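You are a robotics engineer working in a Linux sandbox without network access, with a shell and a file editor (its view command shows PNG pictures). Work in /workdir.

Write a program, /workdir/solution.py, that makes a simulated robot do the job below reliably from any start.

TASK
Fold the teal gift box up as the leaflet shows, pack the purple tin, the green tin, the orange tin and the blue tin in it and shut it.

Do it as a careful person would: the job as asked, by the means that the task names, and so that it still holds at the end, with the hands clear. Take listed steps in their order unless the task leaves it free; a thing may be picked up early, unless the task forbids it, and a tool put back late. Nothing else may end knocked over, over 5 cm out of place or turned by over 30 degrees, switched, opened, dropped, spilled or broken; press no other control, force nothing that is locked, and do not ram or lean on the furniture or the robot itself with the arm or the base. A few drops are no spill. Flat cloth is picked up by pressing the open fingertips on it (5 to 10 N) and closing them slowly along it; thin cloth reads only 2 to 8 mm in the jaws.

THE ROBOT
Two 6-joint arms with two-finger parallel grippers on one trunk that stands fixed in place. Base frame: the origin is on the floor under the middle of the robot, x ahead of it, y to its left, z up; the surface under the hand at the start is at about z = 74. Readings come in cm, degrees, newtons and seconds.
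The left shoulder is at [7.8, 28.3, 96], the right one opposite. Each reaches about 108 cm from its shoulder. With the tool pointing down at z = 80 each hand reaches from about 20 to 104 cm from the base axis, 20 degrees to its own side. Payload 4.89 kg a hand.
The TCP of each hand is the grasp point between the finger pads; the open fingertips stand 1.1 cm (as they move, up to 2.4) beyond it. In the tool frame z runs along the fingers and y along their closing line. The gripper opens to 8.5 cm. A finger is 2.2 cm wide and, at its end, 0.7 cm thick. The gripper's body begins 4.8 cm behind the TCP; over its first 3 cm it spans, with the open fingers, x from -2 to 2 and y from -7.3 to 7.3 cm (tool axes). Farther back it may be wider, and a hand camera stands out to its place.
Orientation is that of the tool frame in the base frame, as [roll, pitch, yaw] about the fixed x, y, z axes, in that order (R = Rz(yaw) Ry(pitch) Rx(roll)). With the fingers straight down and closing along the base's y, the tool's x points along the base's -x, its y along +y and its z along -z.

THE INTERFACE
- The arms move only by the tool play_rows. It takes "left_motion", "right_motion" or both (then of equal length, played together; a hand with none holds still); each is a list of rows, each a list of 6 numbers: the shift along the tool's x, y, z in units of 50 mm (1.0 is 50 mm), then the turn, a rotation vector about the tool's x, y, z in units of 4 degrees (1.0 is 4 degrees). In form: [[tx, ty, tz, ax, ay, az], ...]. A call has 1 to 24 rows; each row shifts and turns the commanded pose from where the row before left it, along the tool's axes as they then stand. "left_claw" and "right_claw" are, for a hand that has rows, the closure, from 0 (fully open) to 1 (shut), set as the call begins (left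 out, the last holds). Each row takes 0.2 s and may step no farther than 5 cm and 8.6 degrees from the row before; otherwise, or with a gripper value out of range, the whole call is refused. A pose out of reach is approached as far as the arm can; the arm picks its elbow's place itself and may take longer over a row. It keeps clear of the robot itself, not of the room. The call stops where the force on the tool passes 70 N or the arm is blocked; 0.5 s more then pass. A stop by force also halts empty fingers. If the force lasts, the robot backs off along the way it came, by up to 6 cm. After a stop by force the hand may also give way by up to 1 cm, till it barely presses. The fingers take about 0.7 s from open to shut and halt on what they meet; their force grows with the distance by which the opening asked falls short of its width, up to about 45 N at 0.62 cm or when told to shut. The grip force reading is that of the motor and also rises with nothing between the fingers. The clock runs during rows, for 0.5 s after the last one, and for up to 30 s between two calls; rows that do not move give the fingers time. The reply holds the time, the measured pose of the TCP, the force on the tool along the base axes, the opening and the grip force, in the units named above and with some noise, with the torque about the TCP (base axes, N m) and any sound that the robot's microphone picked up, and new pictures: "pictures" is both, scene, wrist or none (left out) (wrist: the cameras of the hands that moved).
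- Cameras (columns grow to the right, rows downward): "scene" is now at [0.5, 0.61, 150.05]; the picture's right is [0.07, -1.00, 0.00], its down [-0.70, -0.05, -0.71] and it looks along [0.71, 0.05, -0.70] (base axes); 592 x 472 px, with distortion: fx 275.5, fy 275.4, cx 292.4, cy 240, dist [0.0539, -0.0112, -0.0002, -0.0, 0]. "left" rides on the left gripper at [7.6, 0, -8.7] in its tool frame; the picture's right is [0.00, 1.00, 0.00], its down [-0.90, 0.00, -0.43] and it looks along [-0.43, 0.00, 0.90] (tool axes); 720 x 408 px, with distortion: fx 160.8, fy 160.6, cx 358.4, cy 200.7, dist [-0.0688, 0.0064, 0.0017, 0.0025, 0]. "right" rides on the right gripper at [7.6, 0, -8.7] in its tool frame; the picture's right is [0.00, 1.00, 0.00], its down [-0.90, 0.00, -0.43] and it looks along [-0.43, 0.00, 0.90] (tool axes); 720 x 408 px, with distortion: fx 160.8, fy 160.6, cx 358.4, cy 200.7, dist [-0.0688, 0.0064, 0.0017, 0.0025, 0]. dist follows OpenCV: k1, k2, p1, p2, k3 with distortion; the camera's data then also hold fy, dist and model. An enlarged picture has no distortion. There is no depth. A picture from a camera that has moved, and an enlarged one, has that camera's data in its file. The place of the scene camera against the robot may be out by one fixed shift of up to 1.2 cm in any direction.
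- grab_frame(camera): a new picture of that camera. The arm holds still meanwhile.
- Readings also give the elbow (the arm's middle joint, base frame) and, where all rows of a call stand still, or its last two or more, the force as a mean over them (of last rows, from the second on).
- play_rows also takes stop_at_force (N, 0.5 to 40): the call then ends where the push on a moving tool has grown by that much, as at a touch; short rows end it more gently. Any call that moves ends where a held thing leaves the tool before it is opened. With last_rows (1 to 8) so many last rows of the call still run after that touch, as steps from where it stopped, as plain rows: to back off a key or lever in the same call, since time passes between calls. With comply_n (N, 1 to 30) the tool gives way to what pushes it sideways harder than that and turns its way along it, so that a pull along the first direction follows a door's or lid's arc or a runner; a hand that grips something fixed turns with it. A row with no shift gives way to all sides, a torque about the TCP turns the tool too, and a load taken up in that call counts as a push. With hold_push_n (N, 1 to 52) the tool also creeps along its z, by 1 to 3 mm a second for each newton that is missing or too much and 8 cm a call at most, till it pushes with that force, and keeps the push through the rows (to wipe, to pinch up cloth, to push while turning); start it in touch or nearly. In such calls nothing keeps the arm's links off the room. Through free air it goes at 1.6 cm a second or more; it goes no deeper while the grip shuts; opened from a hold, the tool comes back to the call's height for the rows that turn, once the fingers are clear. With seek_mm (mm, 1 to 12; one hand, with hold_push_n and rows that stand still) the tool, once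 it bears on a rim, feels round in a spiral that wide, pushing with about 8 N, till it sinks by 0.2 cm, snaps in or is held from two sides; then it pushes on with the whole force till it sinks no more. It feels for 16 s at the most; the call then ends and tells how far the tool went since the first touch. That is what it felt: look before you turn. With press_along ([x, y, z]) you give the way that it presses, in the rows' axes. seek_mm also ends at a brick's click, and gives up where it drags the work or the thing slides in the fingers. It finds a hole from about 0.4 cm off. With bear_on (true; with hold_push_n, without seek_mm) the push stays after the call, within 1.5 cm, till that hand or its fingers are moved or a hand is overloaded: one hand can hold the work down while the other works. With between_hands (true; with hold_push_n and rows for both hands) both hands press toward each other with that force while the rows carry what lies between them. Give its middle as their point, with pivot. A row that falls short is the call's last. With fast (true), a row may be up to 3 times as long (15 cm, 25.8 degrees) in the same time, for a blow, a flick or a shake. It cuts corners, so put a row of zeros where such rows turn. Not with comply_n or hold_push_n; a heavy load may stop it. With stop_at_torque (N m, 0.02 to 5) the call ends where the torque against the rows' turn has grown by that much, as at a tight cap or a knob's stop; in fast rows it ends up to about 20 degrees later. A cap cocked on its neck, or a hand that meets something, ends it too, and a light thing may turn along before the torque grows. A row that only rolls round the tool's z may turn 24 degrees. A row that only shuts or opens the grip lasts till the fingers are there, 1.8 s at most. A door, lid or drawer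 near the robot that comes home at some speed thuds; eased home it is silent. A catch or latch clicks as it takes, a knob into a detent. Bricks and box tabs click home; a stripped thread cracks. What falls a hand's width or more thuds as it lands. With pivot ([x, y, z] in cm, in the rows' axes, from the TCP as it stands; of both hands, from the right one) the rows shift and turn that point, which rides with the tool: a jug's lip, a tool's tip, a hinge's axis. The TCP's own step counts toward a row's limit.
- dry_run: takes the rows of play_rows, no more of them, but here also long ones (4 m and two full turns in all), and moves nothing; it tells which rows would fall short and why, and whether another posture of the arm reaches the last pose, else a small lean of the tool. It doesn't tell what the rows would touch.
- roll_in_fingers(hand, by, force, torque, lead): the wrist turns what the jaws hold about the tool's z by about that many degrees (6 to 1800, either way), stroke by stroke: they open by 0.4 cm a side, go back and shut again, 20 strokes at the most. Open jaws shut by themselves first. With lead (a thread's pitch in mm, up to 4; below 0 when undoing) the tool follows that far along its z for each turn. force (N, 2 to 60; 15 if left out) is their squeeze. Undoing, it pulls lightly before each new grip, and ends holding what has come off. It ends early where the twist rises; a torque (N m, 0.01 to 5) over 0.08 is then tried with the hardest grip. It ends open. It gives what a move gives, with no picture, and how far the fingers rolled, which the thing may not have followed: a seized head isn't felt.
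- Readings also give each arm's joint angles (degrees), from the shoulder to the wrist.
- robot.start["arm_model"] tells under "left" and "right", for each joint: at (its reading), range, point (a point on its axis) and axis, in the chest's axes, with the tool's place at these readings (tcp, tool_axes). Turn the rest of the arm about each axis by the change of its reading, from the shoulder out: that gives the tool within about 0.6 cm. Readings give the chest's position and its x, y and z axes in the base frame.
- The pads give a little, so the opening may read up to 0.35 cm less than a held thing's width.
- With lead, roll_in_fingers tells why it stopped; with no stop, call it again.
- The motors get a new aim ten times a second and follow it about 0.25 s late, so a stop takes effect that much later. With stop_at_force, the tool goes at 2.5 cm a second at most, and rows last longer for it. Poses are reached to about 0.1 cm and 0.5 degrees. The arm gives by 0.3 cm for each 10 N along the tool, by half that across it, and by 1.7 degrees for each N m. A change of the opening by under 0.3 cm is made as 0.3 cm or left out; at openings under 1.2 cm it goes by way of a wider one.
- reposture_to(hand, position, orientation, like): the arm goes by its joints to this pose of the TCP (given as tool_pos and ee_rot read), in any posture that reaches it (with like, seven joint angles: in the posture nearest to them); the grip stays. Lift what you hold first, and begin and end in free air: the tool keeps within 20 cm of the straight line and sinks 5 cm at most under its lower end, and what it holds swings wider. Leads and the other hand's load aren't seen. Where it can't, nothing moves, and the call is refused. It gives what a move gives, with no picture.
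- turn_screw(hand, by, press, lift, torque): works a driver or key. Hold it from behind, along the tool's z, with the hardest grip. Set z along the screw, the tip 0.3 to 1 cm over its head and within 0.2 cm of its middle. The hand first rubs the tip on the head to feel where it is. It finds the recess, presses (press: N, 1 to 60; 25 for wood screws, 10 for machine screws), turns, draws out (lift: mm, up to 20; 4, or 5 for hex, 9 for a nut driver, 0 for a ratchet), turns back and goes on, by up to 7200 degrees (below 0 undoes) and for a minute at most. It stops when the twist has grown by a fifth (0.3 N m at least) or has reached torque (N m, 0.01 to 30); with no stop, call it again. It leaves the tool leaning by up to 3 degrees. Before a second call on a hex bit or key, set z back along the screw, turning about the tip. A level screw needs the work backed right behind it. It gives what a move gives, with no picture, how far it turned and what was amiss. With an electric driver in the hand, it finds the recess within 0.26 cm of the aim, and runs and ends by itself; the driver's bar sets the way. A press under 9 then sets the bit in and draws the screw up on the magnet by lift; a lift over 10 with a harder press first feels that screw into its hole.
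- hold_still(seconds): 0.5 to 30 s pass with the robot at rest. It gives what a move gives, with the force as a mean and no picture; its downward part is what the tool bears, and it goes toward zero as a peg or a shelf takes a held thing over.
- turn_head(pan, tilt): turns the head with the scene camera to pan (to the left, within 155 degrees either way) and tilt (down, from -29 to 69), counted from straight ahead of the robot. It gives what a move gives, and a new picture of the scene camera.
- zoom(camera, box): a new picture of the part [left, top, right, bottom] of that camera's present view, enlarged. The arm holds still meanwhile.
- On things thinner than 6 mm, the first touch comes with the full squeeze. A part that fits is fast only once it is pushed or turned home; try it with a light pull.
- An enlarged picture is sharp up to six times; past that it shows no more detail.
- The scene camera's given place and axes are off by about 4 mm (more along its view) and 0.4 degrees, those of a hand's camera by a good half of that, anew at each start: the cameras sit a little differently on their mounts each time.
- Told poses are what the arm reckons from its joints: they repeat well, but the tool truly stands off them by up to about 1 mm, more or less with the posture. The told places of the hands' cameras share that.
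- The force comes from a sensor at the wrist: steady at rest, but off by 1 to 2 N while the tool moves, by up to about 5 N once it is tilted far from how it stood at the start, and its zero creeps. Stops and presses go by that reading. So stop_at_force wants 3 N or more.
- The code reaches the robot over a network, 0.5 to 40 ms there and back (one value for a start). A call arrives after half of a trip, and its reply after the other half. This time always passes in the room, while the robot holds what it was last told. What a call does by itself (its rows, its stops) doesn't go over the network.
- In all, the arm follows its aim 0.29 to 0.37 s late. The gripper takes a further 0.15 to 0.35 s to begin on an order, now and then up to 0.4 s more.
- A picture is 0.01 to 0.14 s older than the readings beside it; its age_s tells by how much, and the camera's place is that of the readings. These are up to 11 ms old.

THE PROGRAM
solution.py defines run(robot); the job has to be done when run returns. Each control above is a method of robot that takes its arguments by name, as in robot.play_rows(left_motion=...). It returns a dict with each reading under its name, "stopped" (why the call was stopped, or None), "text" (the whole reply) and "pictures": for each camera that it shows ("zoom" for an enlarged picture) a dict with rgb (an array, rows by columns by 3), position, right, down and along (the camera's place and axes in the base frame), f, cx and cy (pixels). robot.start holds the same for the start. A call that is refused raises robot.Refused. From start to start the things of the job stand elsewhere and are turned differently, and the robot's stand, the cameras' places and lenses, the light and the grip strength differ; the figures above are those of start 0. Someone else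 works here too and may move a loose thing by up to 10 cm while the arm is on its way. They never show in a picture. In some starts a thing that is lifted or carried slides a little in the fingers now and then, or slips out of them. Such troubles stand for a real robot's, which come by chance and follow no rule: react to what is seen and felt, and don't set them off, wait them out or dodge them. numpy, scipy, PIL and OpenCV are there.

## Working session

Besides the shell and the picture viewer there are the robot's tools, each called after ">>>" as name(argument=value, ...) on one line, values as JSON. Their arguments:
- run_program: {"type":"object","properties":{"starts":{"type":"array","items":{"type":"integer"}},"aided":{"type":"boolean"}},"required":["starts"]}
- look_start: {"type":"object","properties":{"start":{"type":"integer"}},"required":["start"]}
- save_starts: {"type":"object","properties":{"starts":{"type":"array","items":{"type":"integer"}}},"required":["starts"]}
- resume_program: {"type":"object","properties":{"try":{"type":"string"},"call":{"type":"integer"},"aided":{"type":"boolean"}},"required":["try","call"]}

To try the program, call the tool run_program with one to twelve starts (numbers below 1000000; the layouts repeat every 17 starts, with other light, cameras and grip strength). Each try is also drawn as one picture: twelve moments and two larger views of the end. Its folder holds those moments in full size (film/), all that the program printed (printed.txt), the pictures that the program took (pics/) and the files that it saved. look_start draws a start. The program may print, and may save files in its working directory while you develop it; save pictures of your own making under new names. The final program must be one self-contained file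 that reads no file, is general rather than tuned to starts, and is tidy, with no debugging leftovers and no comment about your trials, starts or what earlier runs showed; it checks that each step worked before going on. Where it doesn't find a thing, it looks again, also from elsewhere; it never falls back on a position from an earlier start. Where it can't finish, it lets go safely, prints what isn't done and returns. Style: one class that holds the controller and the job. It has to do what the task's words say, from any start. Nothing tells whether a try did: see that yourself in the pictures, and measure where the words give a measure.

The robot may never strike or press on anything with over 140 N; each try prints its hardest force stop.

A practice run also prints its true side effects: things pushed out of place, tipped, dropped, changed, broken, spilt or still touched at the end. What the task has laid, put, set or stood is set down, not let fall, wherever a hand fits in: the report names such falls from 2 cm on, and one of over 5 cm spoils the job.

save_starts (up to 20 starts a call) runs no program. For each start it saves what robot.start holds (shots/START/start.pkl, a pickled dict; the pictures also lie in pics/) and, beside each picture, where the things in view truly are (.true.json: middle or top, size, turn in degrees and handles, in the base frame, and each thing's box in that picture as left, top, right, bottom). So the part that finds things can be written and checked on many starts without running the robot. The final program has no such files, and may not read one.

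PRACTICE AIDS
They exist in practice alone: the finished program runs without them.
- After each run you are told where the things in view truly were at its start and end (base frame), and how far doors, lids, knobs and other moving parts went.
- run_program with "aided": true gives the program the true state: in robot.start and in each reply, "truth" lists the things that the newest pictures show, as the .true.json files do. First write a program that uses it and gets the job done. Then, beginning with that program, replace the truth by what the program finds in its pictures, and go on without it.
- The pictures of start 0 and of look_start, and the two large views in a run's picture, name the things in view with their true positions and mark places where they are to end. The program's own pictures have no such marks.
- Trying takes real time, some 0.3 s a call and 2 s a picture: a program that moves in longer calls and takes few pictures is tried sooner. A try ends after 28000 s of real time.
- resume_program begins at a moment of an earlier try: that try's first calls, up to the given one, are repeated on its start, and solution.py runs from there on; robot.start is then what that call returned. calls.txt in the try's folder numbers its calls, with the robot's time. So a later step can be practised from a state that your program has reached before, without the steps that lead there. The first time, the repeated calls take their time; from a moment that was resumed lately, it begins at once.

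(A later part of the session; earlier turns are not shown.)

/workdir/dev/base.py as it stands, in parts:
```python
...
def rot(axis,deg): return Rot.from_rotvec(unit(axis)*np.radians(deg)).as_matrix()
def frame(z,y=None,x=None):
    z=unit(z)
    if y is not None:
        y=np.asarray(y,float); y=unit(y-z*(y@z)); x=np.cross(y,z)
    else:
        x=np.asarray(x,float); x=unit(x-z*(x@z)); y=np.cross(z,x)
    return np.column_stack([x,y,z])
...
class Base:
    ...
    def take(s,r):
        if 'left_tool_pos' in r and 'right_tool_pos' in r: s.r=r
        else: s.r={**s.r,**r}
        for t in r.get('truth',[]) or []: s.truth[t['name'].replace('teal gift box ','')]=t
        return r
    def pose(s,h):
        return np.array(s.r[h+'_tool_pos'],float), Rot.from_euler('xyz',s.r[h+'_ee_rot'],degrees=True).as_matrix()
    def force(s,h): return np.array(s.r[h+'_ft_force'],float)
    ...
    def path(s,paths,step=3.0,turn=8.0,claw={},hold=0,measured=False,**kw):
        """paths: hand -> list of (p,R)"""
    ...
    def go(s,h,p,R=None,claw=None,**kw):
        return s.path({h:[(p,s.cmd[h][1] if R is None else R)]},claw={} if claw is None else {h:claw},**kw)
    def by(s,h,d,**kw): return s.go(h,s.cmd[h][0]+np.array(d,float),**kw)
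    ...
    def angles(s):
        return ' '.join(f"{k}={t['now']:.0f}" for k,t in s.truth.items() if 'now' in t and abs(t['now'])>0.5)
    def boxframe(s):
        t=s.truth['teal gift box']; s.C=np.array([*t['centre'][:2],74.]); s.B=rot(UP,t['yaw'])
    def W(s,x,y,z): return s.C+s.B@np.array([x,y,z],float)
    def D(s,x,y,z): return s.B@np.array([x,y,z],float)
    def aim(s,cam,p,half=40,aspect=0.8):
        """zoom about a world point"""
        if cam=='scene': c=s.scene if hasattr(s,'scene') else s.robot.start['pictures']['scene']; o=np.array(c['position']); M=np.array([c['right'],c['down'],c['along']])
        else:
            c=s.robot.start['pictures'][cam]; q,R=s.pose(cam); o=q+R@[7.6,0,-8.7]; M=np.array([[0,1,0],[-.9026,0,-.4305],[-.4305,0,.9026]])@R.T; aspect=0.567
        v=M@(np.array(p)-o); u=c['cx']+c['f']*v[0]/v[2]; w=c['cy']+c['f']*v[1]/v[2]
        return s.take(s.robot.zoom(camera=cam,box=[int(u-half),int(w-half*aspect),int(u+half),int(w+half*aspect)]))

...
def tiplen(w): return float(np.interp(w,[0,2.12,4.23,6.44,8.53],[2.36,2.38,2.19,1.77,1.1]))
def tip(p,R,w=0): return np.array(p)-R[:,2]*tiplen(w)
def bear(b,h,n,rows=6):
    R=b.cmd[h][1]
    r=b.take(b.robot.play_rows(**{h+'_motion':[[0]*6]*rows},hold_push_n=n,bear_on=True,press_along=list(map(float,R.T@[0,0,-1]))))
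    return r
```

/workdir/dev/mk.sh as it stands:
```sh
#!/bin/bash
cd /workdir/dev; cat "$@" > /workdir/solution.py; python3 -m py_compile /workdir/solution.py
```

>>> run_program(starts=[3], aided=true)

```text
start 3: the program ran to its end; ended at 68 s after 42 calls; force stops 0; side effects: wj box is still touched; picture: runs/010_start3/film.png
truly, at the start (base frame, cm): teal gift box middle [71.8, -8.5, 74.1], turned -13.0 degrees; purple tin middle [61.8, -35.0, 75.1], turned 94.0 degrees; teal gift box inside top [71.8, -8.3, 74.3], turned -13.0 degrees; green tin middle [78.5, 32.1, 75.1], turned -63.0 degrees; orange tin middle [86.6, -34.6, 75.1], turned -85.0 degrees; blue tin middle [89.0, 24.0, 75.1], turned -32.0 degrees; teal gift box left lid wing middle [67.7, 14.5, 74.1], turned to 0.0 degrees (shut 90.0, open 0.0); teal gift box lid flap middle [79.0, 21.6, 74.1], turned to 0.0 degrees (shut 90.0, open 0.0); teal gift box lid middle [76.7, 12.1, 74.1], turned to 0.0 degrees (shut 90.0, open 0.0); teal gift box left front ear middle [59.2, -16.8, 74.1], turned to -0.0 degrees (shut 90.0, open 0.0); teal gift box inner wall middle [68.1, -23.8, 74.1], turned to 0.0 degrees (shut 90.0, open 0.0); teal gift box wall top middle [68.7, -21.4, 74.1], turned to -0.0 degrees (shut 90.0, open 0.0); teal gift box front wall middle [69.3, -19.0, 74.1], turned to -0.0 degrees (shut 90.0, open 0.0); teal gift box left back ear middle [64.3, 4.4, 74.1], turned to 0.0 degrees (shut 90.0, open 0.0); teal gift box right lid wing middle [85.9, 10.2, 74.1], turned to 0.0 degrees (shut 90.0, open 0.0); teal gift box back wall middle [74.3, 2.0, 74.1], turned to -0.0 degrees (shut 90.0, open 0.0)
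truly, at the end (base frame, cm): teal gift box middle [72.0, -8.5, 74.1], turned -13.0 degrees; purple tin middle [61.8, -35.0, 75.1], turned 94.0 degrees; teal gift box inside top [72.0, -8.3, 74.3], turned -13.0 degrees; green tin middle [78.5, 32.1, 75.1], turned -63.0 degrees; orange tin middle [86.6, -34.6, 75.1], turned -85.0 degrees; blue tin middle [89.0, 24.0, 75.1], turned -32.0 degrees; teal gift box inner wall middle [68.4, -23.9, 74.2], turned to -0.0 degrees (shut 90.0, open 0.0); teal gift box back wall middle [74.4, 2.0, 74.1], turned to 0.1 degrees (shut 90.0, open 0.0); teal gift box wall top middle [69.0, -21.5, 74.2], turned to 0.0 degrees (shut 90.0, open 0.0); teal gift box right side middle [82.0, -10.8, 74.1], turned to 0.1 degrees (shut 90.0, open 0.0); teal gift box front wall middle [69.5, -19.1, 74.1], turned to -0.0 degrees (shut 90.0, open 0.0); teal gift box left side middle [61.9, -6.2, 74.1], turned to 0.1 degrees (shut 90.0, open 0.0); teal gift box right back ear middle [84.4, -0.3, 74.2], turned to 0.1 degrees (shut 90.0, open 0.0); teal gift box left back ear middle [64.4, 4.3, 74.2], turned to 0.1 degrees (shut 90.0, open 0.0); teal gift box right front ear middle [79.5, -21.6, 74.2], turned to -0.0 degrees (shut 90.0, open 0.0); teal gift box left front ear middle [59.5, -16.9, 74.2], turned to -0.0 degrees (shut 90.0, open 0.0)
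truly, parts that move: teal gift box left lid wing turns from 90 (shut) to 0 (open) degrees: 0 at the start, 0 to 0 on the way, 0 at the end; teal gift box lid flap turns from 90 (shut) to 0 (open) degrees: 0 at the start, 0 to 0 on the way, 0 at the end; teal gift box lid turns from 90 (shut) to 0 (open) degrees: 0 at the start, 0 to 0 on the way, 0 at the end; teal gift box left front ear turns from 90 (shut) to 0 (open) degrees: -0 at the start, -0 to -0 on the way, -0 at the end; teal gift box inner wall turns from 90 (shut) to 0 (open) degrees: 0 at the start, 0 to 0 on the way, -0 at the end; teal gift box wall top turns from 90 (shut) to 0 (open) degrees: -0 at the start, -0 to -0 on the way, 0 at the end; teal gift box front wall turns from 90 (shut) to 0 (open) degrees: -0 at the start, -0 to -0 on the way, -0 at the end; teal gift box left back ear turns from 90 (shut) to 0 (open) degrees: 0 at the start, 0 to 0.1 on the way, 0.1 at the end
5  0.23] F=[-6.16  0.45  0.60] w=6.53 oF=[-0.43  0.10 24.10] |  [71.9, -8.5, 74.1] -13.0 0
edge t=24 r tip=[-9.02 -5.10  0.22] F=[-7.70 -0.35  1.19] w=6.55 oF=[ 0.41 -0.01 24.10] |  [71.9, -8.5, 74.1] -13.0 0
a2 t=25 r tip=[-9.02 -5.09  0.25] F=[-6.53 -1.72 -0.01] w=6.53 oF=[ 0.22  0.36 24.00] |  [71.9, -8.5, 74.1] -13.0 0
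a4 t=26 r tip=[-9.00 -5.09  0.46] F=[-6.17 -1.91 -0.77] w=6.53 oF=[ 0.01  0.41 24.10] | left side=3 [71.9, -8.5, 74.1] -13.0 0
a6 t=27 r tip=[-9.00 -5.09  0.57] F=[-5.98 -1.83 -1.43] w=6.53 oF=[ 0.06  0.63 23.90] | left side=4 [71.9, -8.5, 74.1] -13.0 0
a9 t=29 r tip=[-8.96 -5.07  0.77] F=[-5.73 -1.60 -2.11] w=6.53 oF=[ 0.13  0.34 23.90] | left side=7 [72.0, -8.5, 74.1] -13.0 0
a12 t=30 r tip=[-8.90 -5.08  0.98] F=[-6.16 -1.39 -2.59] w=6.47 oF=[ 0.20  0.46 23.80] | left side=10 [72.0, -8.5, 74.1] -13.0 0
a16 t=31 r tip=[-8.54 -5.01  1.41] F=[-0.03 -0.36 -0.66] w=6.44 oF=[ 0.01  0.41 23.70] |  [72.0, -8.5, 74.1] -13.0 0
a20 t=32 r tip=[-8.47 -5.01  1.77] F=[ 0.17  0.29 -0.32] w=6.44 oF=[ 0.13  0.34 23.80] |  [72.0, -8.5, 74.1] -13.0 0
a25 t=34 r tip=[-8.32 -5.05  2.10] F=[ 0.55  0.17 -0.27] w=6.44 oF=[ 0.15  0.24 23.80] |  [72.0, -8.5, 74.1] -13.0 0
a30 t=35 r tip=[-8.15 -5.03  2.44] F=[ 0.36  0.28 -0.12] w=6.44 oF=[ 0.03  0.31 23.90] |  [72.0, -8.5, 74.1] -13.0 0
a40 t=36 r tip=[-7.70 -5.04  2.98] F=[ 0.48 -0.00 -0.33] w=6.44 oF=[ 0.08  0.53 24.00] |  [72.0, -8.5, 74.1] -13.0 0
off t=38 r tip=[-9.20 -5.07  3.00] F=[ 0.69 -0.13  0.00] w=6.44 oF=[-0.02  0.51 24.10] |  [72.0, -8.5, 74.1] -13.0 0

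press t=49 r tip=[ -3.03 -10.95   0.27] F=[1.00 0.01 3.44] w=0.0 oF=[-0.07  0.29 23.80] |  [72.0, -8.5, 74.1] -13.0 0
slide t=51 r tip=[ -2.52 -10.96   0.28] F=[-2.10  0.64  4.20] w=0.0 oF=[ 0.03  0.31 23.60] |  [72.0, -8.5, 74.1] -13.0 0
slide t=53 r tip=[ -2.10 -10.97   0.28] F=[-2.26  0.91  4.10] w=0.0 oF=[-0.07  0.29 23.60] |  [72.0, -8.5, 74.1] -13.0 0
slide t=54 r tip=[ -1.57 -10.95   0.27] F=[-1.66 -0.38  3.70] w=0.0 oF=[-0.13  0.58 23.80] |  [72.0, -8.5, 74.1] -13.0 0
press t=62 r tip=[  0.08 -20.90  -0.02] F=[0.68 0.07 5.13] w=0.0 oF=[-0.04  0.19 24.60] |  [72.0, -8.5, 74.1] -13.0 0
slide t=63 r tip=[  0.46 -20.91   0.00] F=[-3.25  1.20  7.20] w=0.0 oF=[-0.14  0.17 24.60] |  [72.0, -8.5, 74.1] -13.0 0
slide t=65 r tip=[  1.00 -20.92  -0.01] F=[-3.63 -0.73  7.40] w=0.0 oF=[ 0.03  0.31 24.00] |  [72.0, -8.5, 74.1] -13.0 0
slide t=67 r tip=[  1.52 -20.90  -0.02] F=[-2.23 -0.11  4.90] w=0.0 oF=[-0.26  0.25 24.30] |  [72.0, -8.5, 74.1] -13.0 0
```

```bash
cd /workdir && head -12 $(ls -d runs/* | tail -1)/printed.txt
```

```text
table t=11 r tip=[-9.85 -5.06  0.23] F=[ 0.75 -0.61  0.86] w=6.44 oF=[1.78 0.72 0.40] |  [71.8, -8.5, 74.1] -13.0 0
bear t=15 l tip=[1.08 2.02 0.85] F=[-1.80  0.19 19.94] w=6.64 oF=[ 0.38 -0.32  0.10] |  [71.8, -8.5, 74.1] -13.0 0
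edge t=17 r tip=[-9.29 -5.03  0.27] F=[ 0.19 -0.03  0.33] w=6.44 oF=[-2.28  0.09 24.80] |  [71.8, -8.5, 74.1] -13.0 0
edge t=19 r tip=[-9.23 -5.01  0.25] F=[-2.65 -0.63  1.22] w=6.47 oF=[-1.79  0.20 24.80] |  [71.8, -8.5, 74.1] -13.0 0
edge t=20 r tip=[-9.22 -5.02  0.24] F=[-3.96  1.63  0.13] w=6.47 oF=[-1.53 -0.05 24.60] |  [71.8, -8.5, 74.1] -13.0 0
edge t=21 r tip=[-9.14 -5.03  0.23] F=[-5.60  0.57  0.33] w=6.53 oF=[-0.92 -0.01 24.40] |  [71.8, -8.5, 74.1] -13.0 0
edge t=22 r tip=[-9.10 -5.05  0.23] F=[-6.16  0.45  0.60] w=6.53 oF=[-0.43  0.10 24.10] |  [71.9, -8.5, 74.1] -13.0 0
edge t=24 r tip=[-9.02 -5.10  0.22] F=[-7.70 -0.35  1.19] w=6.55 oF=[ 0.41 -0.01 24.10] |  [71.9, -8.5, 74.1] -13.0 0
a2 t=25 r tip=[-9.02 -5.09  0.25] F=[-6.53 -1.72 -0.01] w=6.53 oF=[ 0.22  0.36 24.00] |  [71.9, -8.5, 74.1] -13.0 0
a4 t=26 r tip=[-9.00 -5.09  0.46] F=[-6.17 -1.91 -0.77] w=6.53 oF=[ 0.01  0.41 24.10] | left side=3 [71.9, -8.5, 74.1] -13.0 0
a6 t=27 r tip=[-9.00 -5.09  0.57] F=[-5.98 -1.83 -1.43] w=6.53 oF=[ 0.06  0.63 23.90] | left side=4 [71.9, -8.5, 74.1] -13.0 0
a9 t=29 r tip=[-8.96 -5.07  0.77] F=[-5.73 -1.60 -2.11] w=6.53 oF=[ 0.13  0.34 23.90] | left side=7 [72.0, -8.5, 74.1] -13.0 0
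```

```bash
cd /workdir/dev; cat > e2.py <<'EOF'
def run(robot):
    b=Base(robot); b.boxframe(); W,D=b.W,b.D
    RL=rot(D(1,0,0),-30)@frame([0,0,-1],x=D(0,1,0))
    b.go('left',tip(W(2,0,6),RL,6.4),RL,claw=.25)
    RR=frame([0,0,-1],x=D(-1,0,0))
    b.go('right',tip(W(-14.2,-2,6),RR),RR,claw=1)
    b.go('right',tip(W(-14.2,-2,1),RR));b.by('right',[0,0,-2],step=.2,stop_at_force=4); b.by('right',[0,0,-.04],hold=2)
    b.go('left',tip(W(2,0,1.5),RL,6.4)); b.by('left',[0,0,-2],step=.2,stop_at_force=4)
    bear(b,'left',35)
    b.by('right',D(.75,0,0))
    for i in range(8):
        b.by('right',D(.2,0,0),hold=2)
        if b.force('right')@D(-1,0,0)>16: break
    p0=b.cmd['right'][0].copy()
    L=4.35
    def rep(tag):
        a=np.radians(b.truth['left side']['now']); F=-b.B.T@(np.array(b.r['right_mean force'])-D(.5,0,0))
        print(f"{tag} a={np.degrees(a):.1f} T={F[0]*np.sin(a)+F[2]*np.cos(a):.1f} N={F[0]*np.cos(a)-F[2]*np.sin(a):.1f} tip={b.B.T@(b.pose('right')[0]+b.pose('right')[1][:,2]*2.36-b.C)} {b.truth['teal gift box']['centre']}")
    for a in (0,4,8,12,16,20,25,30,35,40):
        r=np.radians(a)
        b.go('right',p0+D(L*(1-np.cos(r)),0,L*np.sin(r)),hold=2,step=.5); rep(f'a{a}')
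    b.by('right',D(-3,0,0),hold=2); rep('off')
    b.take(robot.hold_still(seconds=5)); print(b.angles())
    if b.truth['left side']['now']<8: return
    b.go('right',tip(W(-14.5,-2,0.3),RR))
    for x,z in ((-13.5,.3),(-13,1),(-12.5,1.7),(-12,2),(-11,2),(-10,2),(-9.3,2),(-8.5,2.5),(-7.5,2.5)):
        b.go('right',tip(W(x,-2,z),RR),hold=3); rep('push')
        if x in(-12,-11,-10,-9.3,-8.5,-7.5):
            b.by('right',D(-3.5,0,0),hold=3); rep('   off')
    for i in range(3): b.take(robot.hold_still(seconds=5)); print(b.angles())
EOF
./mk.sh base.py e2.py
```

```text
(no output)
```

>>> run_program(starts=[3], aided=true)

```text
start 3: the program ran to its end; ended at 44 s after 27 calls; force stops 0; side effects: wj box is still touched; picture: runs/011_start3/film.png
truly, at the start (base frame, cm): teal gift box middle [71.8, -8.5, 74.1], turned -13.0 degrees; purple tin middle [61.8, -35.0, 75.1], turned 94.0 degrees; teal gift box inside top [71.8, -8.3, 74.3], turned -13.0 degrees; green tin middle [78.5, 32.1, 75.1], turned -63.0 degrees; orange tin middle [86.6, -34.6, 75.1], turned -85.0 degrees; blue tin middle [89.0, 24.0, 75.1], turned -32.0 degrees; teal gift box left lid wing middle [67.7, 14.5, 74.1], turned to 0.0 degrees (shut 90.0, open 0.0); teal gift box lid flap middle [79.0, 21.6, 74.1], turned to 0.0 degrees (shut 90.0, open 0.0); teal gift box lid middle [76.7, 12.1, 74.1], turned to 0.0 degrees (shut 90.0, open 0.0); teal gift box left front ear middle [59.2, -16.8, 74.1], turned to -0.0 degrees (shut 90.0, open 0.0); teal gift box inner wall middle [68.1, -23.8, 74.1], turned to 0.0 degrees (shut 90.0, open 0.0); teal gift box wall top middle [68.7, -21.4, 74.1], turned to -0.0 degrees (shut 90.0, open 0.0); teal gift box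 front wall middle [69.3, -19.0, 74.1], turned to -0.0 degrees (shut 90.0, open 0.0); teal gift box left back ear middle [64.3, 4.4, 74.1], turned to 0.0 degrees (shut 90.0, open 0.0); teal gift box right lid wing middle [85.9, 10.2, 74.1], turned to 0.0 degrees (shut 90.0, open 0.0); teal gift box back wall middle [74.3, 2.0, 74.1], turned to -0.0 degrees (shut 90.0, open 0.0)
truly, at the end (base frame, cm): teal gift box middle [72.5, -8.6, 74.1], turned -13.0 degrees; purple tin middle [61.8, -35.0, 75.1], turned 94.0 degrees; teal gift box inside top [72.5, -8.4, 74.3], turned -13.0 degrees; green tin middle [78.5, 32.1, 75.1], turned -63.0 degrees; orange tin middle [86.6, -34.6, 75.1], turned -85.0 degrees; blue tin middle [89.0, 24.0, 75.1], turned -32.0 degrees; teal gift box left side middle [62.4, -6.2, 74.2], turned to 1.1 degrees (shut 90.0, open 0.0); teal gift box right side middle [82.5, -10.9, 74.1], turned to 0.1 degrees (shut 90.0, open 0.0); teal gift box back wall middle [74.9, 2.0, 74.1], turned to 0.1 degrees (shut 90.0, open 0.0); teal gift box left front ear middle [59.9, -16.9, 74.2], turned to 0.0 degrees (shut 90.0, open 0.0); teal gift box front wall middle [70.0, -19.1, 74.2], turned to 0.1 degrees (shut 90.0, open 0.0); teal gift box right back ear middle [84.9, -0.5, 74.2], turned to 0.2 degrees (shut 90.0, open 0.0); teal gift box wall top middle [69.4, -21.5, 74.2], turned to -0.0 degrees (shut 90.0, open 0.0); teal gift box left back ear middle [64.9, 4.3, 74.2], turned to 0.1 degrees (shut 90.0, open 0.0); teal gift box right front ear middle [80.0, -21.7, 74.2], turned to 0.0 degrees (shut 90.0, open 0.0); teal gift box inner wall middle [68.8, -23.9, 74.2], turned to -0.0 degrees (shut 90.0, open 0.0)
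truly, parts that move: teal gift box left lid wing turns from 90 (shut) to 0 (open) degrees: 0 at the start, 0 to 0 on the way, 0 at the end; teal gift box lid flap turns from 90 (shut) to 0 (open) degrees: 0 at the start, 0 to 0 on the way, 0 at the end; teal gift box lid turns from 90 (shut) to 0 (open) degrees: 0 at the start, 0 to 0 on the way, 0 at the end; teal gift box left front ear turns from 90 (shut) to 0 (open) degrees: -0 at the start, -0 to -0 on the way, 0 at the end; teal gift box inner wall turns from 90 (shut) to 0 (open) degrees: 0 at the start, 0 to 0 on the way, -0 at the end; teal gift box wall top turns from 90 (shut) to 0 (open) degrees: -0 at the start, -0 to -0 on the way, -0 at the end; teal gift box front wall turns from 90 (shut) to 0 (open) degrees: -0 at the start, -0 to 0.1 on the way, 0.1 at the end; teal gift box left back ear turns from 90 (shut) to 0 (open) degrees: 0 at the start, 0 to 0.1 on the way, 0.1 at the end
a0 a=0.0 T=-3.3 N=17.9 tip=[-12.95  -2.02   0.04] [72.4, -8.6, 74.1]
a4 a=1.2 T=0.6 N=16.5 tip=[-12.94  -1.99   0.12] [72.4, -8.6, 74.1]
a8 a=4.9 T=2.3 N=16.5 tip=[-12.90  -2.01   0.41] [72.4, -8.6, 74.1]
a12 a=9.4 T=3.7 N=15.1 tip=[-12.82  -2.01   0.72] [72.4, -8.6, 74.1]
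a16 a=12.5 T=5.5 N=15.0 tip=[-12.79  -2.01   0.97] [72.4, -8.6, 74.1]
a20 a=16.5 T=5.9 N=15.5 tip=[-12.67  -1.99   1.23] [72.5, -8.6, 74.1]
a25 a=1.1 T=-0.1 N=0.2 tip=[-11.88  -2.04   1.83] [72.5, -8.6, 74.1]
a30 a=1.1 T=0.3 N=0.1 tip=[-11.71  -1.97   2.18] [72.5, -8.6, 74.1]
a35 a=1.1 T=0.2 N=-0.0 tip=[-11.49  -1.93   2.53] [72.5, -8.6, 74.1]
a40 a=1.1 T=-0.3 N=-0.2 tip=[-11.28  -1.97   2.81] [72.5, -8.6, 74.1]
off a=1.1 T=-0.3 N=-0.1 tip=[-14.27  -1.96   2.79] [72.5, -8.6, 74.1]
left side=1
```

```bash
cd /workdir/dev; cat > e2.py <<'EOF'
def run(robot):
    b=Base(robot); b.boxframe(); W,D=b.W,b.D
    RL=rot(D(1,0,0),-35)@frame([0,0,-1],x=D(0,1,0))
    b.go('left',tip(W(1,2,6),RL,6.4),RL,claw=.25)
    RR=rot(D(0,1,0),-3)@frame([0,0,-1],x=D(0,-1,0))
    w=6.44; sg=np.sign(RR[:,1]@D(-1,0,0))
    def pad(p): return tip(p,RR,w)-sg*RR[:,1]*w/2
    b.go('right',pad(W(-13.1,-3.5,6)),RR,claw=.25)
    b.go('right',pad(W(-13.1,-3.5,1)),RR);b.by('right',[0,0,-2],step=.2,stop_at_force=4); b.by('right',[0,0,-.04],hold=2)
    b.go('left',tip(W(1,2,1.5),RL,6.4)); b.by('left',[0,0,-2],step=.2,stop_at_force=4)
    bear(b,'left',35)
    b.by('right',D(.75,0,0))
    for i in range(8):
        b.by('right',D(.2,0,0),hold=2)
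        if b.force('right')@D(-1,0,0)>15: break
    p0=b.cmd['right'][0].copy()
    L=4.35
    def rep(tag):
        a=np.radians(b.truth['left side']['now']); F=-b.B.T@(np.array(b.r['right_mean force'])-D(.5,0,0)); p,R=b.pose('right'); ww=b.r['right_width']
        print(f"{tag} a={np.degrees(a):.1f} T={F[0]*np.sin(a)+F[2]*np.cos(a):.1f} N={F[0]*np.cos(a)-F[2]*np.sin(a):.1f} pad={b.B.T@(p+R[:,2]*tiplen(ww)+sg*R[:,1]*ww/2-b.C)} {b.truth['teal gift box']['centre']}")
    for a in (0,4,8,12,16,20,25,30,35,40,45):
        r=np.radians(a)
        b.go('right',p0+D(L*(1-np.cos(r)),0,L*np.sin(r)),hold=2,step=.5); rep(f'a{a}')
    b.by('right',D(-2.5,0,0),hold=2); rep('off')
    b.take(robot.hold_still(seconds=5)); print(b.angles())
    if b.truth['left side']['now']<8: return
    b.by('right',[0,0,4])
    RR=frame([0,0,-1],x=D(-1,0,0)); b.go('right',tip(W(-15,-4,6),RR),RR,claw=1)
    b.go('right',tip(W(-15,-4,0.3),RR)); sg=0
    for x,z in ((-13,.3),(-12.5,1),(-12,1.7),(-11.5,2),(-10.5,2),(-9.5,2),(-8.8,2),(-7.8,2.5),(-6.5,2.5)):
        b.go('right',tip(W(x,-4,z),RR),hold=3); rep('push')
        if x>-12:
            b.by('right',D(-3.5,0,0),hold=3); rep('   off')
    for i in range(3): b.take(robot.hold_still(seconds=5)); print(b.angles())
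EOF
./mk.sh base.py e2.py
```

```text
(no output)
```

>>> run_program(starts=[3], aided=true)

```text
start 3: the program ran to its end; ended at 48 s after 30 calls; force stops 0; side effects: wj box is still touched; picture: runs/012_start3/film.png
truly, at the start (base frame, cm): teal gift box middle [71.8, -8.5, 74.1], turned -13.0 degrees; purple tin middle [61.8, -35.0, 75.1], turned 94.0 degrees; teal gift box inside top [71.8, -8.3, 74.3], turned -13.0 degrees; green tin middle [78.5, 32.1, 75.1], turned -63.0 degrees; orange tin middle [86.6, -34.6, 75.1], turned -85.0 degrees; blue tin middle [89.0, 24.0, 75.1], turned -32.0 degrees; teal gift box left lid wing middle [67.7, 14.5, 74.1], turned to 0.0 degrees (shut 90.0, open 0.0); teal gift box lid flap middle [79.0, 21.6, 74.1], turned to 0.0 degrees (shut 90.0, open 0.0); teal gift box lid middle [76.7, 12.1, 74.1], turned to 0.0 degrees (shut 90.0, open 0.0); teal gift box left front ear middle [59.2, -16.8, 74.1], turned to -0.0 degrees (shut 90.0, open 0.0); teal gift box inner wall middle [68.1, -23.8, 74.1], turned to 0.0 degrees (shut 90.0, open 0.0); teal gift box wall top middle [68.7, -21.4, 74.1], turned to -0.0 degrees (shut 90.0, open 0.0); teal gift box front wall middle [69.3, -19.0, 74.1], turned to -0.0 degrees (shut 90.0, open 0.0); teal gift box left back ear middle [64.3, 4.4, 74.1], turned to 0.0 degrees (shut 90.0, open 0.0); teal gift box right lid wing middle [85.9, 10.2, 74.1], turned to 0.0 degrees (shut 90.0, open 0.0); teal gift box back wall middle [74.3, 2.0, 74.1], turned to -0.0 degrees (shut 90.0, open 0.0)
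truly, at the end (base frame, cm): teal gift box middle [71.8, -8.5, 74.1], turned -13.0 degrees; purple tin middle [61.8, -35.0, 75.1], turned 94.0 degrees; teal gift box inside top [71.9, -8.3, 74.3], turned -13.0 degrees; green tin middle [78.5, 32.1, 75.1], turned -63.0 degrees; orange tin middle [86.6, -34.6, 75.1], turned -85.0 degrees; blue tin middle [89.0, 24.0, 75.1], turned -32.0 degrees; teal gift box left side middle [61.8, -6.1, 74.1], turned to 0.1 degrees (shut 90.0, open 0.0); teal gift box back wall middle [74.3, 2.1, 74.1], turned to 0.1 degrees (shut 90.0, open 0.0); teal gift box left front ear middle [59.3, -16.8, 74.2], turned to 0.0 degrees (shut 90.0, open 0.0); teal gift box right side middle [81.9, -10.9, 74.1], turned to 0.1 degrees (shut 90.0, open 0.0); teal gift box right back ear middle [84.3, -0.4, 74.2], turned to 0.1 degrees (shut 90.0, open 0.0); teal gift box front wall middle [69.3, -19.0, 74.2], turned to 0.0 degrees (shut 90.0, open 0.0); teal gift box left back ear middle [64.3, 4.4, 74.2], turned to 0.2 degrees (shut 90.0, open 0.0); teal gift box wall top middle [68.8, -21.4, 74.2], turned to -0.0 degrees (shut 90.0, open 0.0); teal gift box inner wall middle [68.2, -23.8, 74.2], turned to -0.0 degrees (shut 90.0, open 0.0); teal gift box right front ear middle [79.3, -21.6, 74.2], turned to -0.0 degrees (shut 90.0, open 0.0)
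truly, parts that move: teal gift box left lid wing turns from 90 (shut) to 0 (open) degrees: 0 at the start, 0 to 0 on the way, 0 at the end; teal gift box lid flap turns from 90 (shut) to 0 (open) degrees: 0 at the start, 0 to 0 on the way, 0 at the end; teal gift box lid turns from 90 (shut) to 0 (open) degrees: 0 at the start, 0 to 0 on the way, 0 at the end; teal gift box left front ear turns from 90 (shut) to 0 (open) degrees: -0 at the start, -0 to -0 on the way, 0 at the end; teal gift box inner wall turns from 90 (shut) to 0 (open) degrees: 0 at the start, 0 to 0 on the way, -0 at the end; teal gift box wall top turns from 90 (shut) to 0 (open) degrees: -0 at the start, -0 to -0 on the way, -0 at the end; teal gift box front wall turns from 90 (shut) to 0 (open) degrees: -0 at the start, -0 to -0 on the way, 0 at the end; teal gift box left back ear turns from 90 (shut) to 0 (open) degrees: 0 at the start, 0 to 0.2 on the way, 0.2 at the end
a0 a=0.0 T=-4.6 N=2.8 pad=[-10.86  -3.45   0.26] [71.8, -8.5, 74.1]
a4 a=0.1 T=-0.1 N=0.2 pad=[-10.61  -3.48   0.32] [71.8, -8.5, 74.1]
a8 a=0.1 T=0.1 N=-0.1 pad=[-10.59  -3.48   0.59] [71.8, -8.5, 74.1]
a12 a=0.1 T=0.1 N=0.2 pad=[-10.58  -3.50   0.91] [71.8, -8.5, 74.1]
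a16 a=0.1 T=0.2 N=0.1 pad=[-10.52  -3.44   1.20] [71.8, -8.5, 74.1]
a20 a=0.1 T=0.6 N=-0.2 pad=[-10.37  -3.42   1.48] [71.8, -8.5, 74.1]
a25 a=0.1 T=0.2 N=0.2 pad=[-10.21  -3.52   1.84] [71.8, -8.5, 74.1]
a30 a=0.1 T=0.1 N=0.0 pad=[-10.08  -3.47   2.23] [71.8, -8.5, 74.1]
a35 a=0.1 T=-0.1 N=-0.3 pad=[-9.88 -3.53  2.48] [71.8, -8.5, 74.1]
a40 a=0.1 T=0.0 N=0.1 pad=[-9.61 -3.44  2.78] [71.8, -8.5, 74.1]
a45 a=0.1 T=0.0 N=0.3 pad=[-9.36 -3.49  3.03] [71.8, -8.5, 74.1]
off a=0.1 T=-0.2 N=-0.1 pad=[-11.89  -3.48   3.11] [71.8, -8.5, 74.1]
```

```bash
cd /workdir/dev; cat > e2.py <<'EOF'
def run(robot):
    b=Base(robot); b.boxframe(); W,D=b.W,b.D
    RL=rot(D(1,0,0),-35)@frame([0,0,-1],x=D(0,1,0))
    b.go('left',tip(W(1,2,6),RL,6.4),RL,claw=.25)
    b.go('left',tip(W(1,2,1.5),RL,6.4)); b.by('left',[0,0,-2],step=.2,stop_at_force=4)
    bear(b,'left',35)
    L=4.35
    def trial(face,claw,lean,press,N,amax):
        b.boxframe()
        w=8.53*(1-claw)
        RR=rot(D(0,1,0),-lean)@(frame([0,0,-1],x=D(0,-1,0)) if face!='side' else frame([0,0,-1],x=D(-1,0,0)))
        def off(R,w):
            o=R[:,2]*tiplen(w)
            if face=='side': return o-R[:,0]*1.1
            sg=np.sign(R[:,1]@D(1,0,0))
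            return o+sg*R[:,1]*(-w/2 if face=='in' else w/2+.7)
        def pad():
            p,R=b.pose('right'); return b.B.T@(p+off(R,b.r['right_width'])-b.C)
        b.go('right',W(-13.0,-3.5,3)-off(RR,w),RR,claw=claw,hold=2)
        b.go('right',W(-13.0,-3.5,.5)-off(RR,w),hold=2); F0=np.array(b.r['right_mean force'])
        b.by('right',[0,0,-.5-press+max(0,.7*np.sin(np.radians(lean)))],step=.3,hold=2); z0=pad()[2]; f0=b.force('right')[2]
        b.by('right',D(.6,0,0))
        for i in range(12):
            b.by('right',D(.2,0,0),hold=2)
            F=b.force('right')-F0
            if F@D(-1,0,0)>N+.3*F[2]: break
        p0=b.cmd['right'][0].copy()+[0,0,press]
        out=f"{face} w{w:.1f} lean{lean} press{press}({f0:.0f}N z{z0:.2f}) N{N} n{i} Fz{F[2]:.0f} pad{pad()}:"
        for a in (0,5,10,15,20,25,30,35,40,45):
            if a>amax: break
            r=np.radians(a)
            b.go('right',p0+D(L*(1-np.cos(r)),0,L*np.sin(r)),hold=2,step=.5)
            q=np.radians(b.truth['left side']['now']); F=-b.B.T@(np.array(b.r['right_mean force'])-F0)
            out+=f" [{np.degrees(q):.0f} T{F[0]*np.sin(q)+F[2]*np.cos(q):.1f} N{F[0]*np.cos(q)-F[2]*np.sin(q):.0f} s{pad()[2]-L*np.sin(q):.2f}]"
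            if a>5 and np.degrees(q)<a/3: break
        b.by('right',D(-2.5,0,0),hold=2); print(out,'rest',b.truth['left side']['now'])
        return b.truth['left side']['now']
    for v in (('out',1,0,.1,15,20),('out',1,-3,.1,15,20),('in',.4,4,.3,12,20),('in',.4,4,.3,16,20),('side',1,-3,.1,15,20),('in',.4,4,.3,16,45),('out',1,0,.1,20,45),('side',1,0,.1,24,45)):
        if trial(*v)>8: break
EOF
./mk.sh base.py e2.py
```

```text
(no output)
```

>>> run_program(starts=[3], aided=true)

```text
start 3: the program ran to its end; ended at 128 s after 93 calls; force stops 0; side effects: wj box is still touched; picture: runs/013_start3/film.png
truly, at the start (base frame, cm): teal gift box middle [71.8, -8.5, 74.1], turned -13.0 degrees; purple tin middle [61.8, -35.0, 75.1], turned 94.0 degrees; teal gift box inside top [71.8, -8.3, 74.3], turned -13.0 degrees; green tin middle [78.5, 32.1, 75.1], turned -63.0 degrees; orange tin middle [86.6, -34.6, 75.1], turned -85.0 degrees; blue tin middle [89.0, 24.0, 75.1], turned -32.0 degrees; teal gift box left lid wing middle [67.7, 14.5, 74.1], turned to 0.0 degrees (shut 90.0, open 0.0); teal gift box lid flap middle [79.0, 21.6, 74.1], turned to 0.0 degrees (shut 90.0, open 0.0); teal gift box lid middle [76.7, 12.1, 74.1], turned to 0.0 degrees (shut 90.0, open 0.0); teal gift box left front ear middle [59.2, -16.8, 74.1], turned to -0.0 degrees (shut 90.0, open 0.0); teal gift box inner wall middle [68.1, -23.8, 74.1], turned to 0.0 degrees (shut 90.0, open 0.0); teal gift box wall top middle [68.7, -21.4, 74.1], turned to -0.0 degrees (shut 90.0, open 0.0); teal gift box front wall middle [69.3, -19.0, 74.1], turned to -0.0 degrees (shut 90.0, open 0.0); teal gift box left back ear middle [64.3, 4.4, 74.1], turned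 to 0.0 degrees (shut 90.0, open 0.0); teal gift box right lid wing middle [85.9, 10.2, 74.1], turned to 0.0 degrees (shut 90.0, open 0.0); teal gift box back wall middle [74.3, 2.0, 74.1], turned to -0.0 degrees (shut 90.0, open 0.0)
truly, at the end (base frame, cm): teal gift box middle [72.9, -8.5, 74.1], turned -12.0 degrees; purple tin middle [61.8, -35.0, 75.1], turned 94.0 degrees; teal gift box inside top [72.9, -8.4, 74.3], turned -12.0 degrees; green tin middle [78.5, 32.1, 75.1], turned -63.0 degrees; orange tin middle [86.6, -34.6, 75.1], turned -85.0 degrees; blue tin middle [89.0, 24.0, 75.1], turned -32.0 degrees; teal gift box left side middle [63.0, -6.5, 75.1], turned to 25.2 degrees (shut 90.0, open 0.0); teal gift box back wall middle [75.0, 2.1, 74.1], turned to 0.2 degrees (shut 90.0, open 0.0); teal gift box left front ear middle [60.7, -17.3, 75.1], turned to -0.0 degrees (shut 90.0, open 0.0); teal gift box right side middle [83.0, -10.6, 74.2], turned to 0.2 degrees (shut 90.0, open 0.0); teal gift box right back ear middle [85.1, -0.1, 74.2], turned to 0.2 degrees (shut 90.0, open 0.0); teal gift box left back ear middle [65.1, 4.0, 75.1], turned to 0.1 degrees (shut 90.0, open 0.0); teal gift box front wall middle [70.7, -19.1, 74.2], turned to -0.0 degrees (shut 90.0, open 0.0); teal gift box wall top middle [70.2, -21.6, 74.2], turned to -0.0 degrees (shut 90.0, open 0.0); teal gift box right front ear middle [80.7, -21.4, 74.2], turned to -0.0 degrees (shut 90.0, open 0.0); teal gift box inner wall middle [69.7, -24.0, 74.2], turned to -0.0 degrees (shut 90.0, open 0.0)
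truly, parts that move: teal gift box left lid wing turns from 90 (shut) to 0 (open) degrees: 0 at the start, 0 to 0 on the way, 0 at the end; teal gift box lid flap turns from 90 (shut) to 0 (open) degrees: 0 at the start, 0 to 0 on the way, 0 at the end; teal gift box lid turns from 90 (shut) to 0 (open) degrees: 0 at the start, -0.2 to 0 on the way, -0.2 at the end; teal gift box left front ear turns from 90 (shut) to 0 (open) degrees: -0 at the start, -0 to -0 on the way, -0 at the end; teal gift box inner wall turns from 90 (shut) to 0 (open) degrees: 0 at the start, 0 to 0 on the way, -0 at the end; teal gift box wall top turns from 90 (shut) to 0 (open) degrees: -0 at the start, -0 to -0 on the way, -0 at the end; teal gift box front wall turns from 90 (shut) to 0 (open) degrees: -0 at the start, -0 to -0 on the way, -0 at the end; teal gift box left back ear turns from 90 (shut) to 0 (open) degrees: 0 at the start, 0 to 0.1 on the way, 0.1 at the end
out w0.0 lean0 press0.1(3N z0.01) N15 n4 Fz8 pad[-11.89  -3.57  -0.03]: [0 T-5.1 N17 s-0.04] [2 T0.8 N14 s-0.03] [7 T2.8 N11 s-0.02] [12 T4.9 N12 s-0.05] [16 T5.9 N11 s-0.05] rest 0.7
out w0.0 lean-3 press0.1(2N z-0.02) N15 n4 Fz6 pad[-12.09  -3.53  -0.04]: [1 T-6.5 N20 s-0.10] [3 T0.6 N16 s-0.10] [8 T2.9 N15 s-0.10] [13 T4.2 N14 s-0.13] [18 T5.6 N14 s-0.12] rest 2.5
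in w5.1 lean4 press0.3(6N z0.03) N12 n2 Fz8 pad[-12.42  -3.48   0.04]: [2 T-1.8 N15 s-0.14] [6 T1.7 N14 s-0.16] [11 T3.9 N12 s-0.17] [15 T5.1 N13 s-0.17] [21 T6.1 N12 s-0.18] rest 3.9
in w5.1 lean4 press0.3(6N z0.04) N16 n3 Fz7 pad[-12.35  -3.48   0.04]: [4 T0.3 N17 s-0.25] [8 T2.1 N16 s-0.27] [13 T3.9 N15 s-0.27] [18 T5.1 N14 s-0.27] [24 T6.2 N13 s-0.28] rest 5.8
side w0.0 lean-3 press0.1(2N z-0.01) N15 n2 Fz9 pad[-12.42  -3.55  -0.02]: [6 T-4.6 N21 s-0.45] [8 T1.5 N18 s-0.44] [14 T3.4 N16 s-0.46] [19 T4.9 N16 s-0.44] [24 T6.3 N16 s-0.46] rest 7.2
  stopped: stopped in row 3 (right hand): the held thing left the tool; the commanded pose is now the measured one
in w5.1 lean4 press0.3(8N z0.03) N16 n3 Fz8 pad[-12.33  -3.48   0.02]: [7 T0.7 N18 s-0.52] [12 T2.6 N16 s-0.52] [17 T3.6 N14 s-0.52] [22 T5.2 N13 s-0.54] [27 T6.1 N12 s-0.52] [34 T6.0 N10 s-0.52] [40 T6.1 N9 s-0.52] [45 T5.7 N7 s-0.51] [50 T5.6 N6 s-0.53] [56 T5.4 N4 s-0.51] rest 25.2
```

```bash
cd /workdir
cd dev; cat > e3.py <<'EOF'
def run(robot):
    b=Base(robot); b.boxframe(); W,D=b.W,b.D
    b.by('right',[0,0,5]); b.by('left',[0,0,3],measured=True)
    RL=rot(D(1,0,0),-35)@frame([0,0,-1],x=D(0,1,0))
    b.go('left',tip(W(3.5,3,1.5),RL,6.4),RL); b.by('left',[0,0,-2],step=.2,stop_at_force=4); bear(b,'left',35)
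    b.boxframe()
    RR=frame([0,0,-1],x=D(-1,0,0)); L=4.35
    def at(a):
        r=np.radians(a)
        if a<=90: return tip(W(-8.1-L*np.cos(r)-.135*np.sin(r)-1.1,-3,max(.3,L*np.sin(r)-1.1)),RR)
        return tip(W(-8.1-3.3*np.cos(r)-.135*np.sin(r)-1.1,-3,.135+3.3*np.sin(r)-.135*np.cos(r)),RR)
    b.go('right',tip(W(-14.5,-3,8),RR),RR,claw=1); b.go('right',tip(W(-14.5,-3,.7),RR),hold=2); F0=np.array(b.r['right_mean force'])
    def rep(tag):
        q=np.radians(b.truth['left side']['now']); F=-b.B.T@(np.array(b.r['right_mean force'])-F0)
        print(f"{tag} a={np.degrees(q):.1f} T{F[0]*np.sin(q)+F[2]*np.cos(q):.1f} F={F}",b.truth['teal gift box']['centre'])
    for top,wait in ((75,0),(90,0),(90,0),(90,20),(105,0),(120,0),(120,20),(135,0),(150,0),(165,0)):
        a0=b.truth['left side']['now']
        A=np.linspace(a0-5,top,8)
        b.path({'right':[(at(a),RR) for a in A]},hold=2); rep(f'to {top}')
        if wait: b.take(robot.hold_still(seconds=wait)); rep(' waited')
        b.path({'right':[(at(a),RR) for a in np.linspace(top,max(top-70,20),8)]},hold=2); rep('    off')
        if top==90 and not wait: b.take(robot.hold_still(seconds=10)); rep('    later')
    b.aim('scene',W(0,0,2),50)
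    for i in range(3): b.take(robot.hold_still(seconds=20)); rep('later')
EOF
./mk.sh base.py e3.py
```

```text
(no output)
```

>>> resume_program(try="013_start3", call=93, aided=true)

```text
start 3: the program crashed; ended at 254 s after 31 calls; force stops 0; side effects: wj box is still touched; wj box left side is still touched; picture: runs/014_start3/film.png
truly, at the start (base frame, cm): teal gift box middle [71.8, -8.5, 74.1], turned -13.0 degrees; purple tin middle [61.8, -35.0, 75.1], turned 94.0 degrees; teal gift box inside top [71.8, -8.3, 74.3], turned -13.0 degrees; green tin middle [78.5, 32.1, 75.1], turned -63.0 degrees; orange tin middle [86.6, -34.6, 75.1], turned -85.0 degrees; blue tin middle [89.0, 24.0, 75.1], turned -32.0 degrees; teal gift box left lid wing middle [67.7, 14.5, 74.1], turned to 0.0 degrees (shut 90.0, open 0.0); teal gift box lid flap middle [79.0, 21.6, 74.1], turned to 0.0 degrees (shut 90.0, open 0.0); teal gift box lid middle [76.7, 12.1, 74.1], turned to 0.0 degrees (shut 90.0, open 0.0); teal gift box left front ear middle [59.2, -16.8, 74.1], turned to -0.0 degrees (shut 90.0, open 0.0); teal gift box inner wall middle [68.1, -23.8, 74.1], turned to 0.0 degrees (shut 90.0, open 0.0); teal gift box wall top middle [68.7, -21.4, 74.1], turned to -0.0 degrees (shut 90.0, open 0.0); teal gift box front wall middle [69.3, -19.0, 74.1], turned to -0.0 degrees (shut 90.0, open 0.0); teal gift box left back ear middle [64.3, 4.4, 74.1], turned to 0.0 degrees (shut 90.0, open 0.0); teal gift box right lid wing middle [85.9, 10.2, 74.1], turned to 0.0 degrees (shut 90.0, open 0.0); teal gift box back wall middle [74.3, 2.0, 74.1], turned to -0.0 degrees (shut 90.0, open 0.0)
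truly, at the end (base frame, cm): teal gift box middle [72.8, -8.5, 74.1], turned -12.0 degrees; purple tin middle [61.8, -35.0, 75.1], turned 94.0 degrees; teal gift box inside top [72.9, -8.3, 74.3], turned -12.0 degrees; green tin middle [78.5, 32.1, 75.1], turned -63.0 degrees; orange tin middle [86.6, -34.6, 75.1], turned -85.0 degrees; blue tin middle [89.0, 24.0, 75.1], turned -32.0 degrees; teal gift box left side middle [64.9, -6.8, 76.3], turned to 91.7 degrees (shut 90.0, open 0.0); teal gift box right side middle [83.0, -10.5, 74.2], turned to 0.2 degrees (shut 90.0, open 0.0); teal gift box back wall middle [75.0, 2.1, 74.1], turned to 0.3 degrees (shut 90.0, open 0.0); teal gift box left front ear middle [61.8, -17.3, 76.3], turned to -19.8 degrees (shut 90.0, open 0.0); teal gift box right back ear middle [85.1, 0.0, 74.2], turned to 0.3 degrees (shut 90.0, open 0.0); teal gift box front wall middle [70.7, -19.1, 74.2], turned to 0.0 degrees (shut 90.0, open 0.0); teal gift box left back ear middle [66.3, 3.7, 76.3], turned to -19.8 degrees (shut 90.0, open 0.0); teal gift box wall top middle [70.2, -21.5, 74.2], turned to -0.0 degrees (shut 90.0, open 0.0); teal gift box right front ear middle [80.7, -21.3, 74.2], turned to -0.0 degrees (shut 90.0, open 0.0); teal gift box inner wall middle [69.7, -23.9, 74.2], turned to -0.0 degrees (shut 90.0, open 0.0)
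truly, parts that move: teal gift box left lid wing turns from 90 (shut) to 0 (open) degrees: 0 at the start, 0 to 0 on the way, 0 at the end; teal gift box lid flap turns from 90 (shut) to 0 (open) degrees: 0 at the start, 0 to 0 on the way, 0 at the end; teal gift box lid turns from 90 (shut) to 0 (open) degrees: 0 at the start, -0.3 to 0 on the way, -0.2 at the end; teal gift box left front ear turns from 90 (shut) to 0 (open) degrees: -0 at the start, -33.3 to -0 on the way, -19.8 at the end; teal gift box inner wall turns from 90 (shut) to 0 (open) degrees: 0 at the start, 0 to 0 on the way, -0 at the end; teal gift box wall top turns from 90 (shut) to 0 (open) degrees: -0 at the start, -0 to -0 on the way, -0 at the end; teal gift box front wall turns from 90 (shut) to 0 (open) degrees: -0 at the start, -0 to 0.1 on the way, 0 at the end; teal gift box left back ear turns from 90 (shut) to 0 (open) degrees: 0 at the start, -33.3 to 0.1 on the way, -19.8 at the end
  stopped: stopped in row 1 (left hand): the held thing left the tool; the commanded pose is now the measured one
to 75 a=73.0 T4.4 F=[ 5.35  2.00 -2.36] [72.6, -8.5, 74.1]
    off a=35.7 T-0.3 F=[-0.30  0.75 -0.11] [72.6, -8.5, 74.1]
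to 90 a=89.4 T4.1 F=[ 4.12  0.23 -1.72] [72.6, -8.5, 74.1]
    off a=44.6 T-0.0 F=[-0.11  0.24  0.11] [72.6, -8.5, 74.1]
    later a=44.5 T-0.1 F=[-0.04  0.28 -0.06] [72.7, -8.5, 74.1]
to 90 a=89.1 T3.9 F=[ 3.92  0.76 -1.04] [72.7, -8.5, 74.1]
    off a=47.1 T-0.4 F=[-0.39 -0.11 -0.12] [72.7, -8.5, 74.1]
    later a=47.0 T-0.4 F=[-0.45 -0.04 -0.13] [72.7, -8.5, 74.1]
to 90 a=88.7 T3.9 F=[ 3.97 -0.08 -1.54] [72.7, -8.5, 74.1]
 waited a=88.5 T3.3 F=[ 3.33 -0.12 -0.97] [72.7, -8.5, 74.1]
    off a=51.1 T-0.0 F=[-0.06 -0.01  0.02] [72.7, -8.5, 74.1]
to 105 a=100.2 T4.6 F=[ 4.88 -1.19  1.36] [72.7, -8.5, 74.1]
    off a=54.3 T-0.3 F=[-0.27  0.27 -0.11] [72.7, -8.5, 74.1]
to 120 a=116.4 T4.8 F=[ 5.07 -0.56 -0.70] [72.8, -8.5, 74.1]
    off a=60.6 T-0.3 F=[-0.29  0.03 -0.05] [72.8, -8.5, 74.1]
to 120 a=116.1 T4.8 F=[ 4.69 -1.46 -1.41] [72.8, -8.5, 74.1]
 waited a=116.2 T4.2 F=[ 3.97 -1.15 -1.44] [72.8, -8.5, 74.1]
    off a=68.5 T-0.4 F=[-0.37 -0.12 -0.05] [72.8, -8.5, 74.1]
to 135 a=131.0 T3.6 F=[ 2.83  0.29 -2.16] [72.8, -8.5, 74.1]
    off a=72.5 T-0.2 F=[-0.21  0.20  0.09] [72.8, -8.5, 74.1]
to 150 a=141.3 T12.4 F=[ 8.32  1.58 -9.20] [72.8, -8.5, 74.1]
    off a=77.6 T0.1 F=[0.12 0.40 0.14] [72.8, -8.5, 74.1]
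to 165 a=148.9 T25.7 F=[ 14.82   4.33 -21.06] [72.8, -8.5, 74.1]
    off a=91.7 T-0.2 F=[-0.16  0.05 -0.19] [72.8, -8.5, 74.1]
Traceback (most recent call last):
  File "solution.py", line 121, in run
    b.aim('scene',W(0,0,2),50)
    ~~~~~^^^^^^^^^^^^^^^^^^^^^
  File "solution.py", line 81, in aim
    if cam=='scene': c=s.scene if hasattr(s,'scene') else s.robot.start['pictures']['scene']; o=np.array(c['position']); M=np.array([c['right'],c['down'],c['along']])
                                                          ~~~~~~~~~~~~~~~~~~~~~~~~~^^^^^^^^^
KeyError: 'scene'
```

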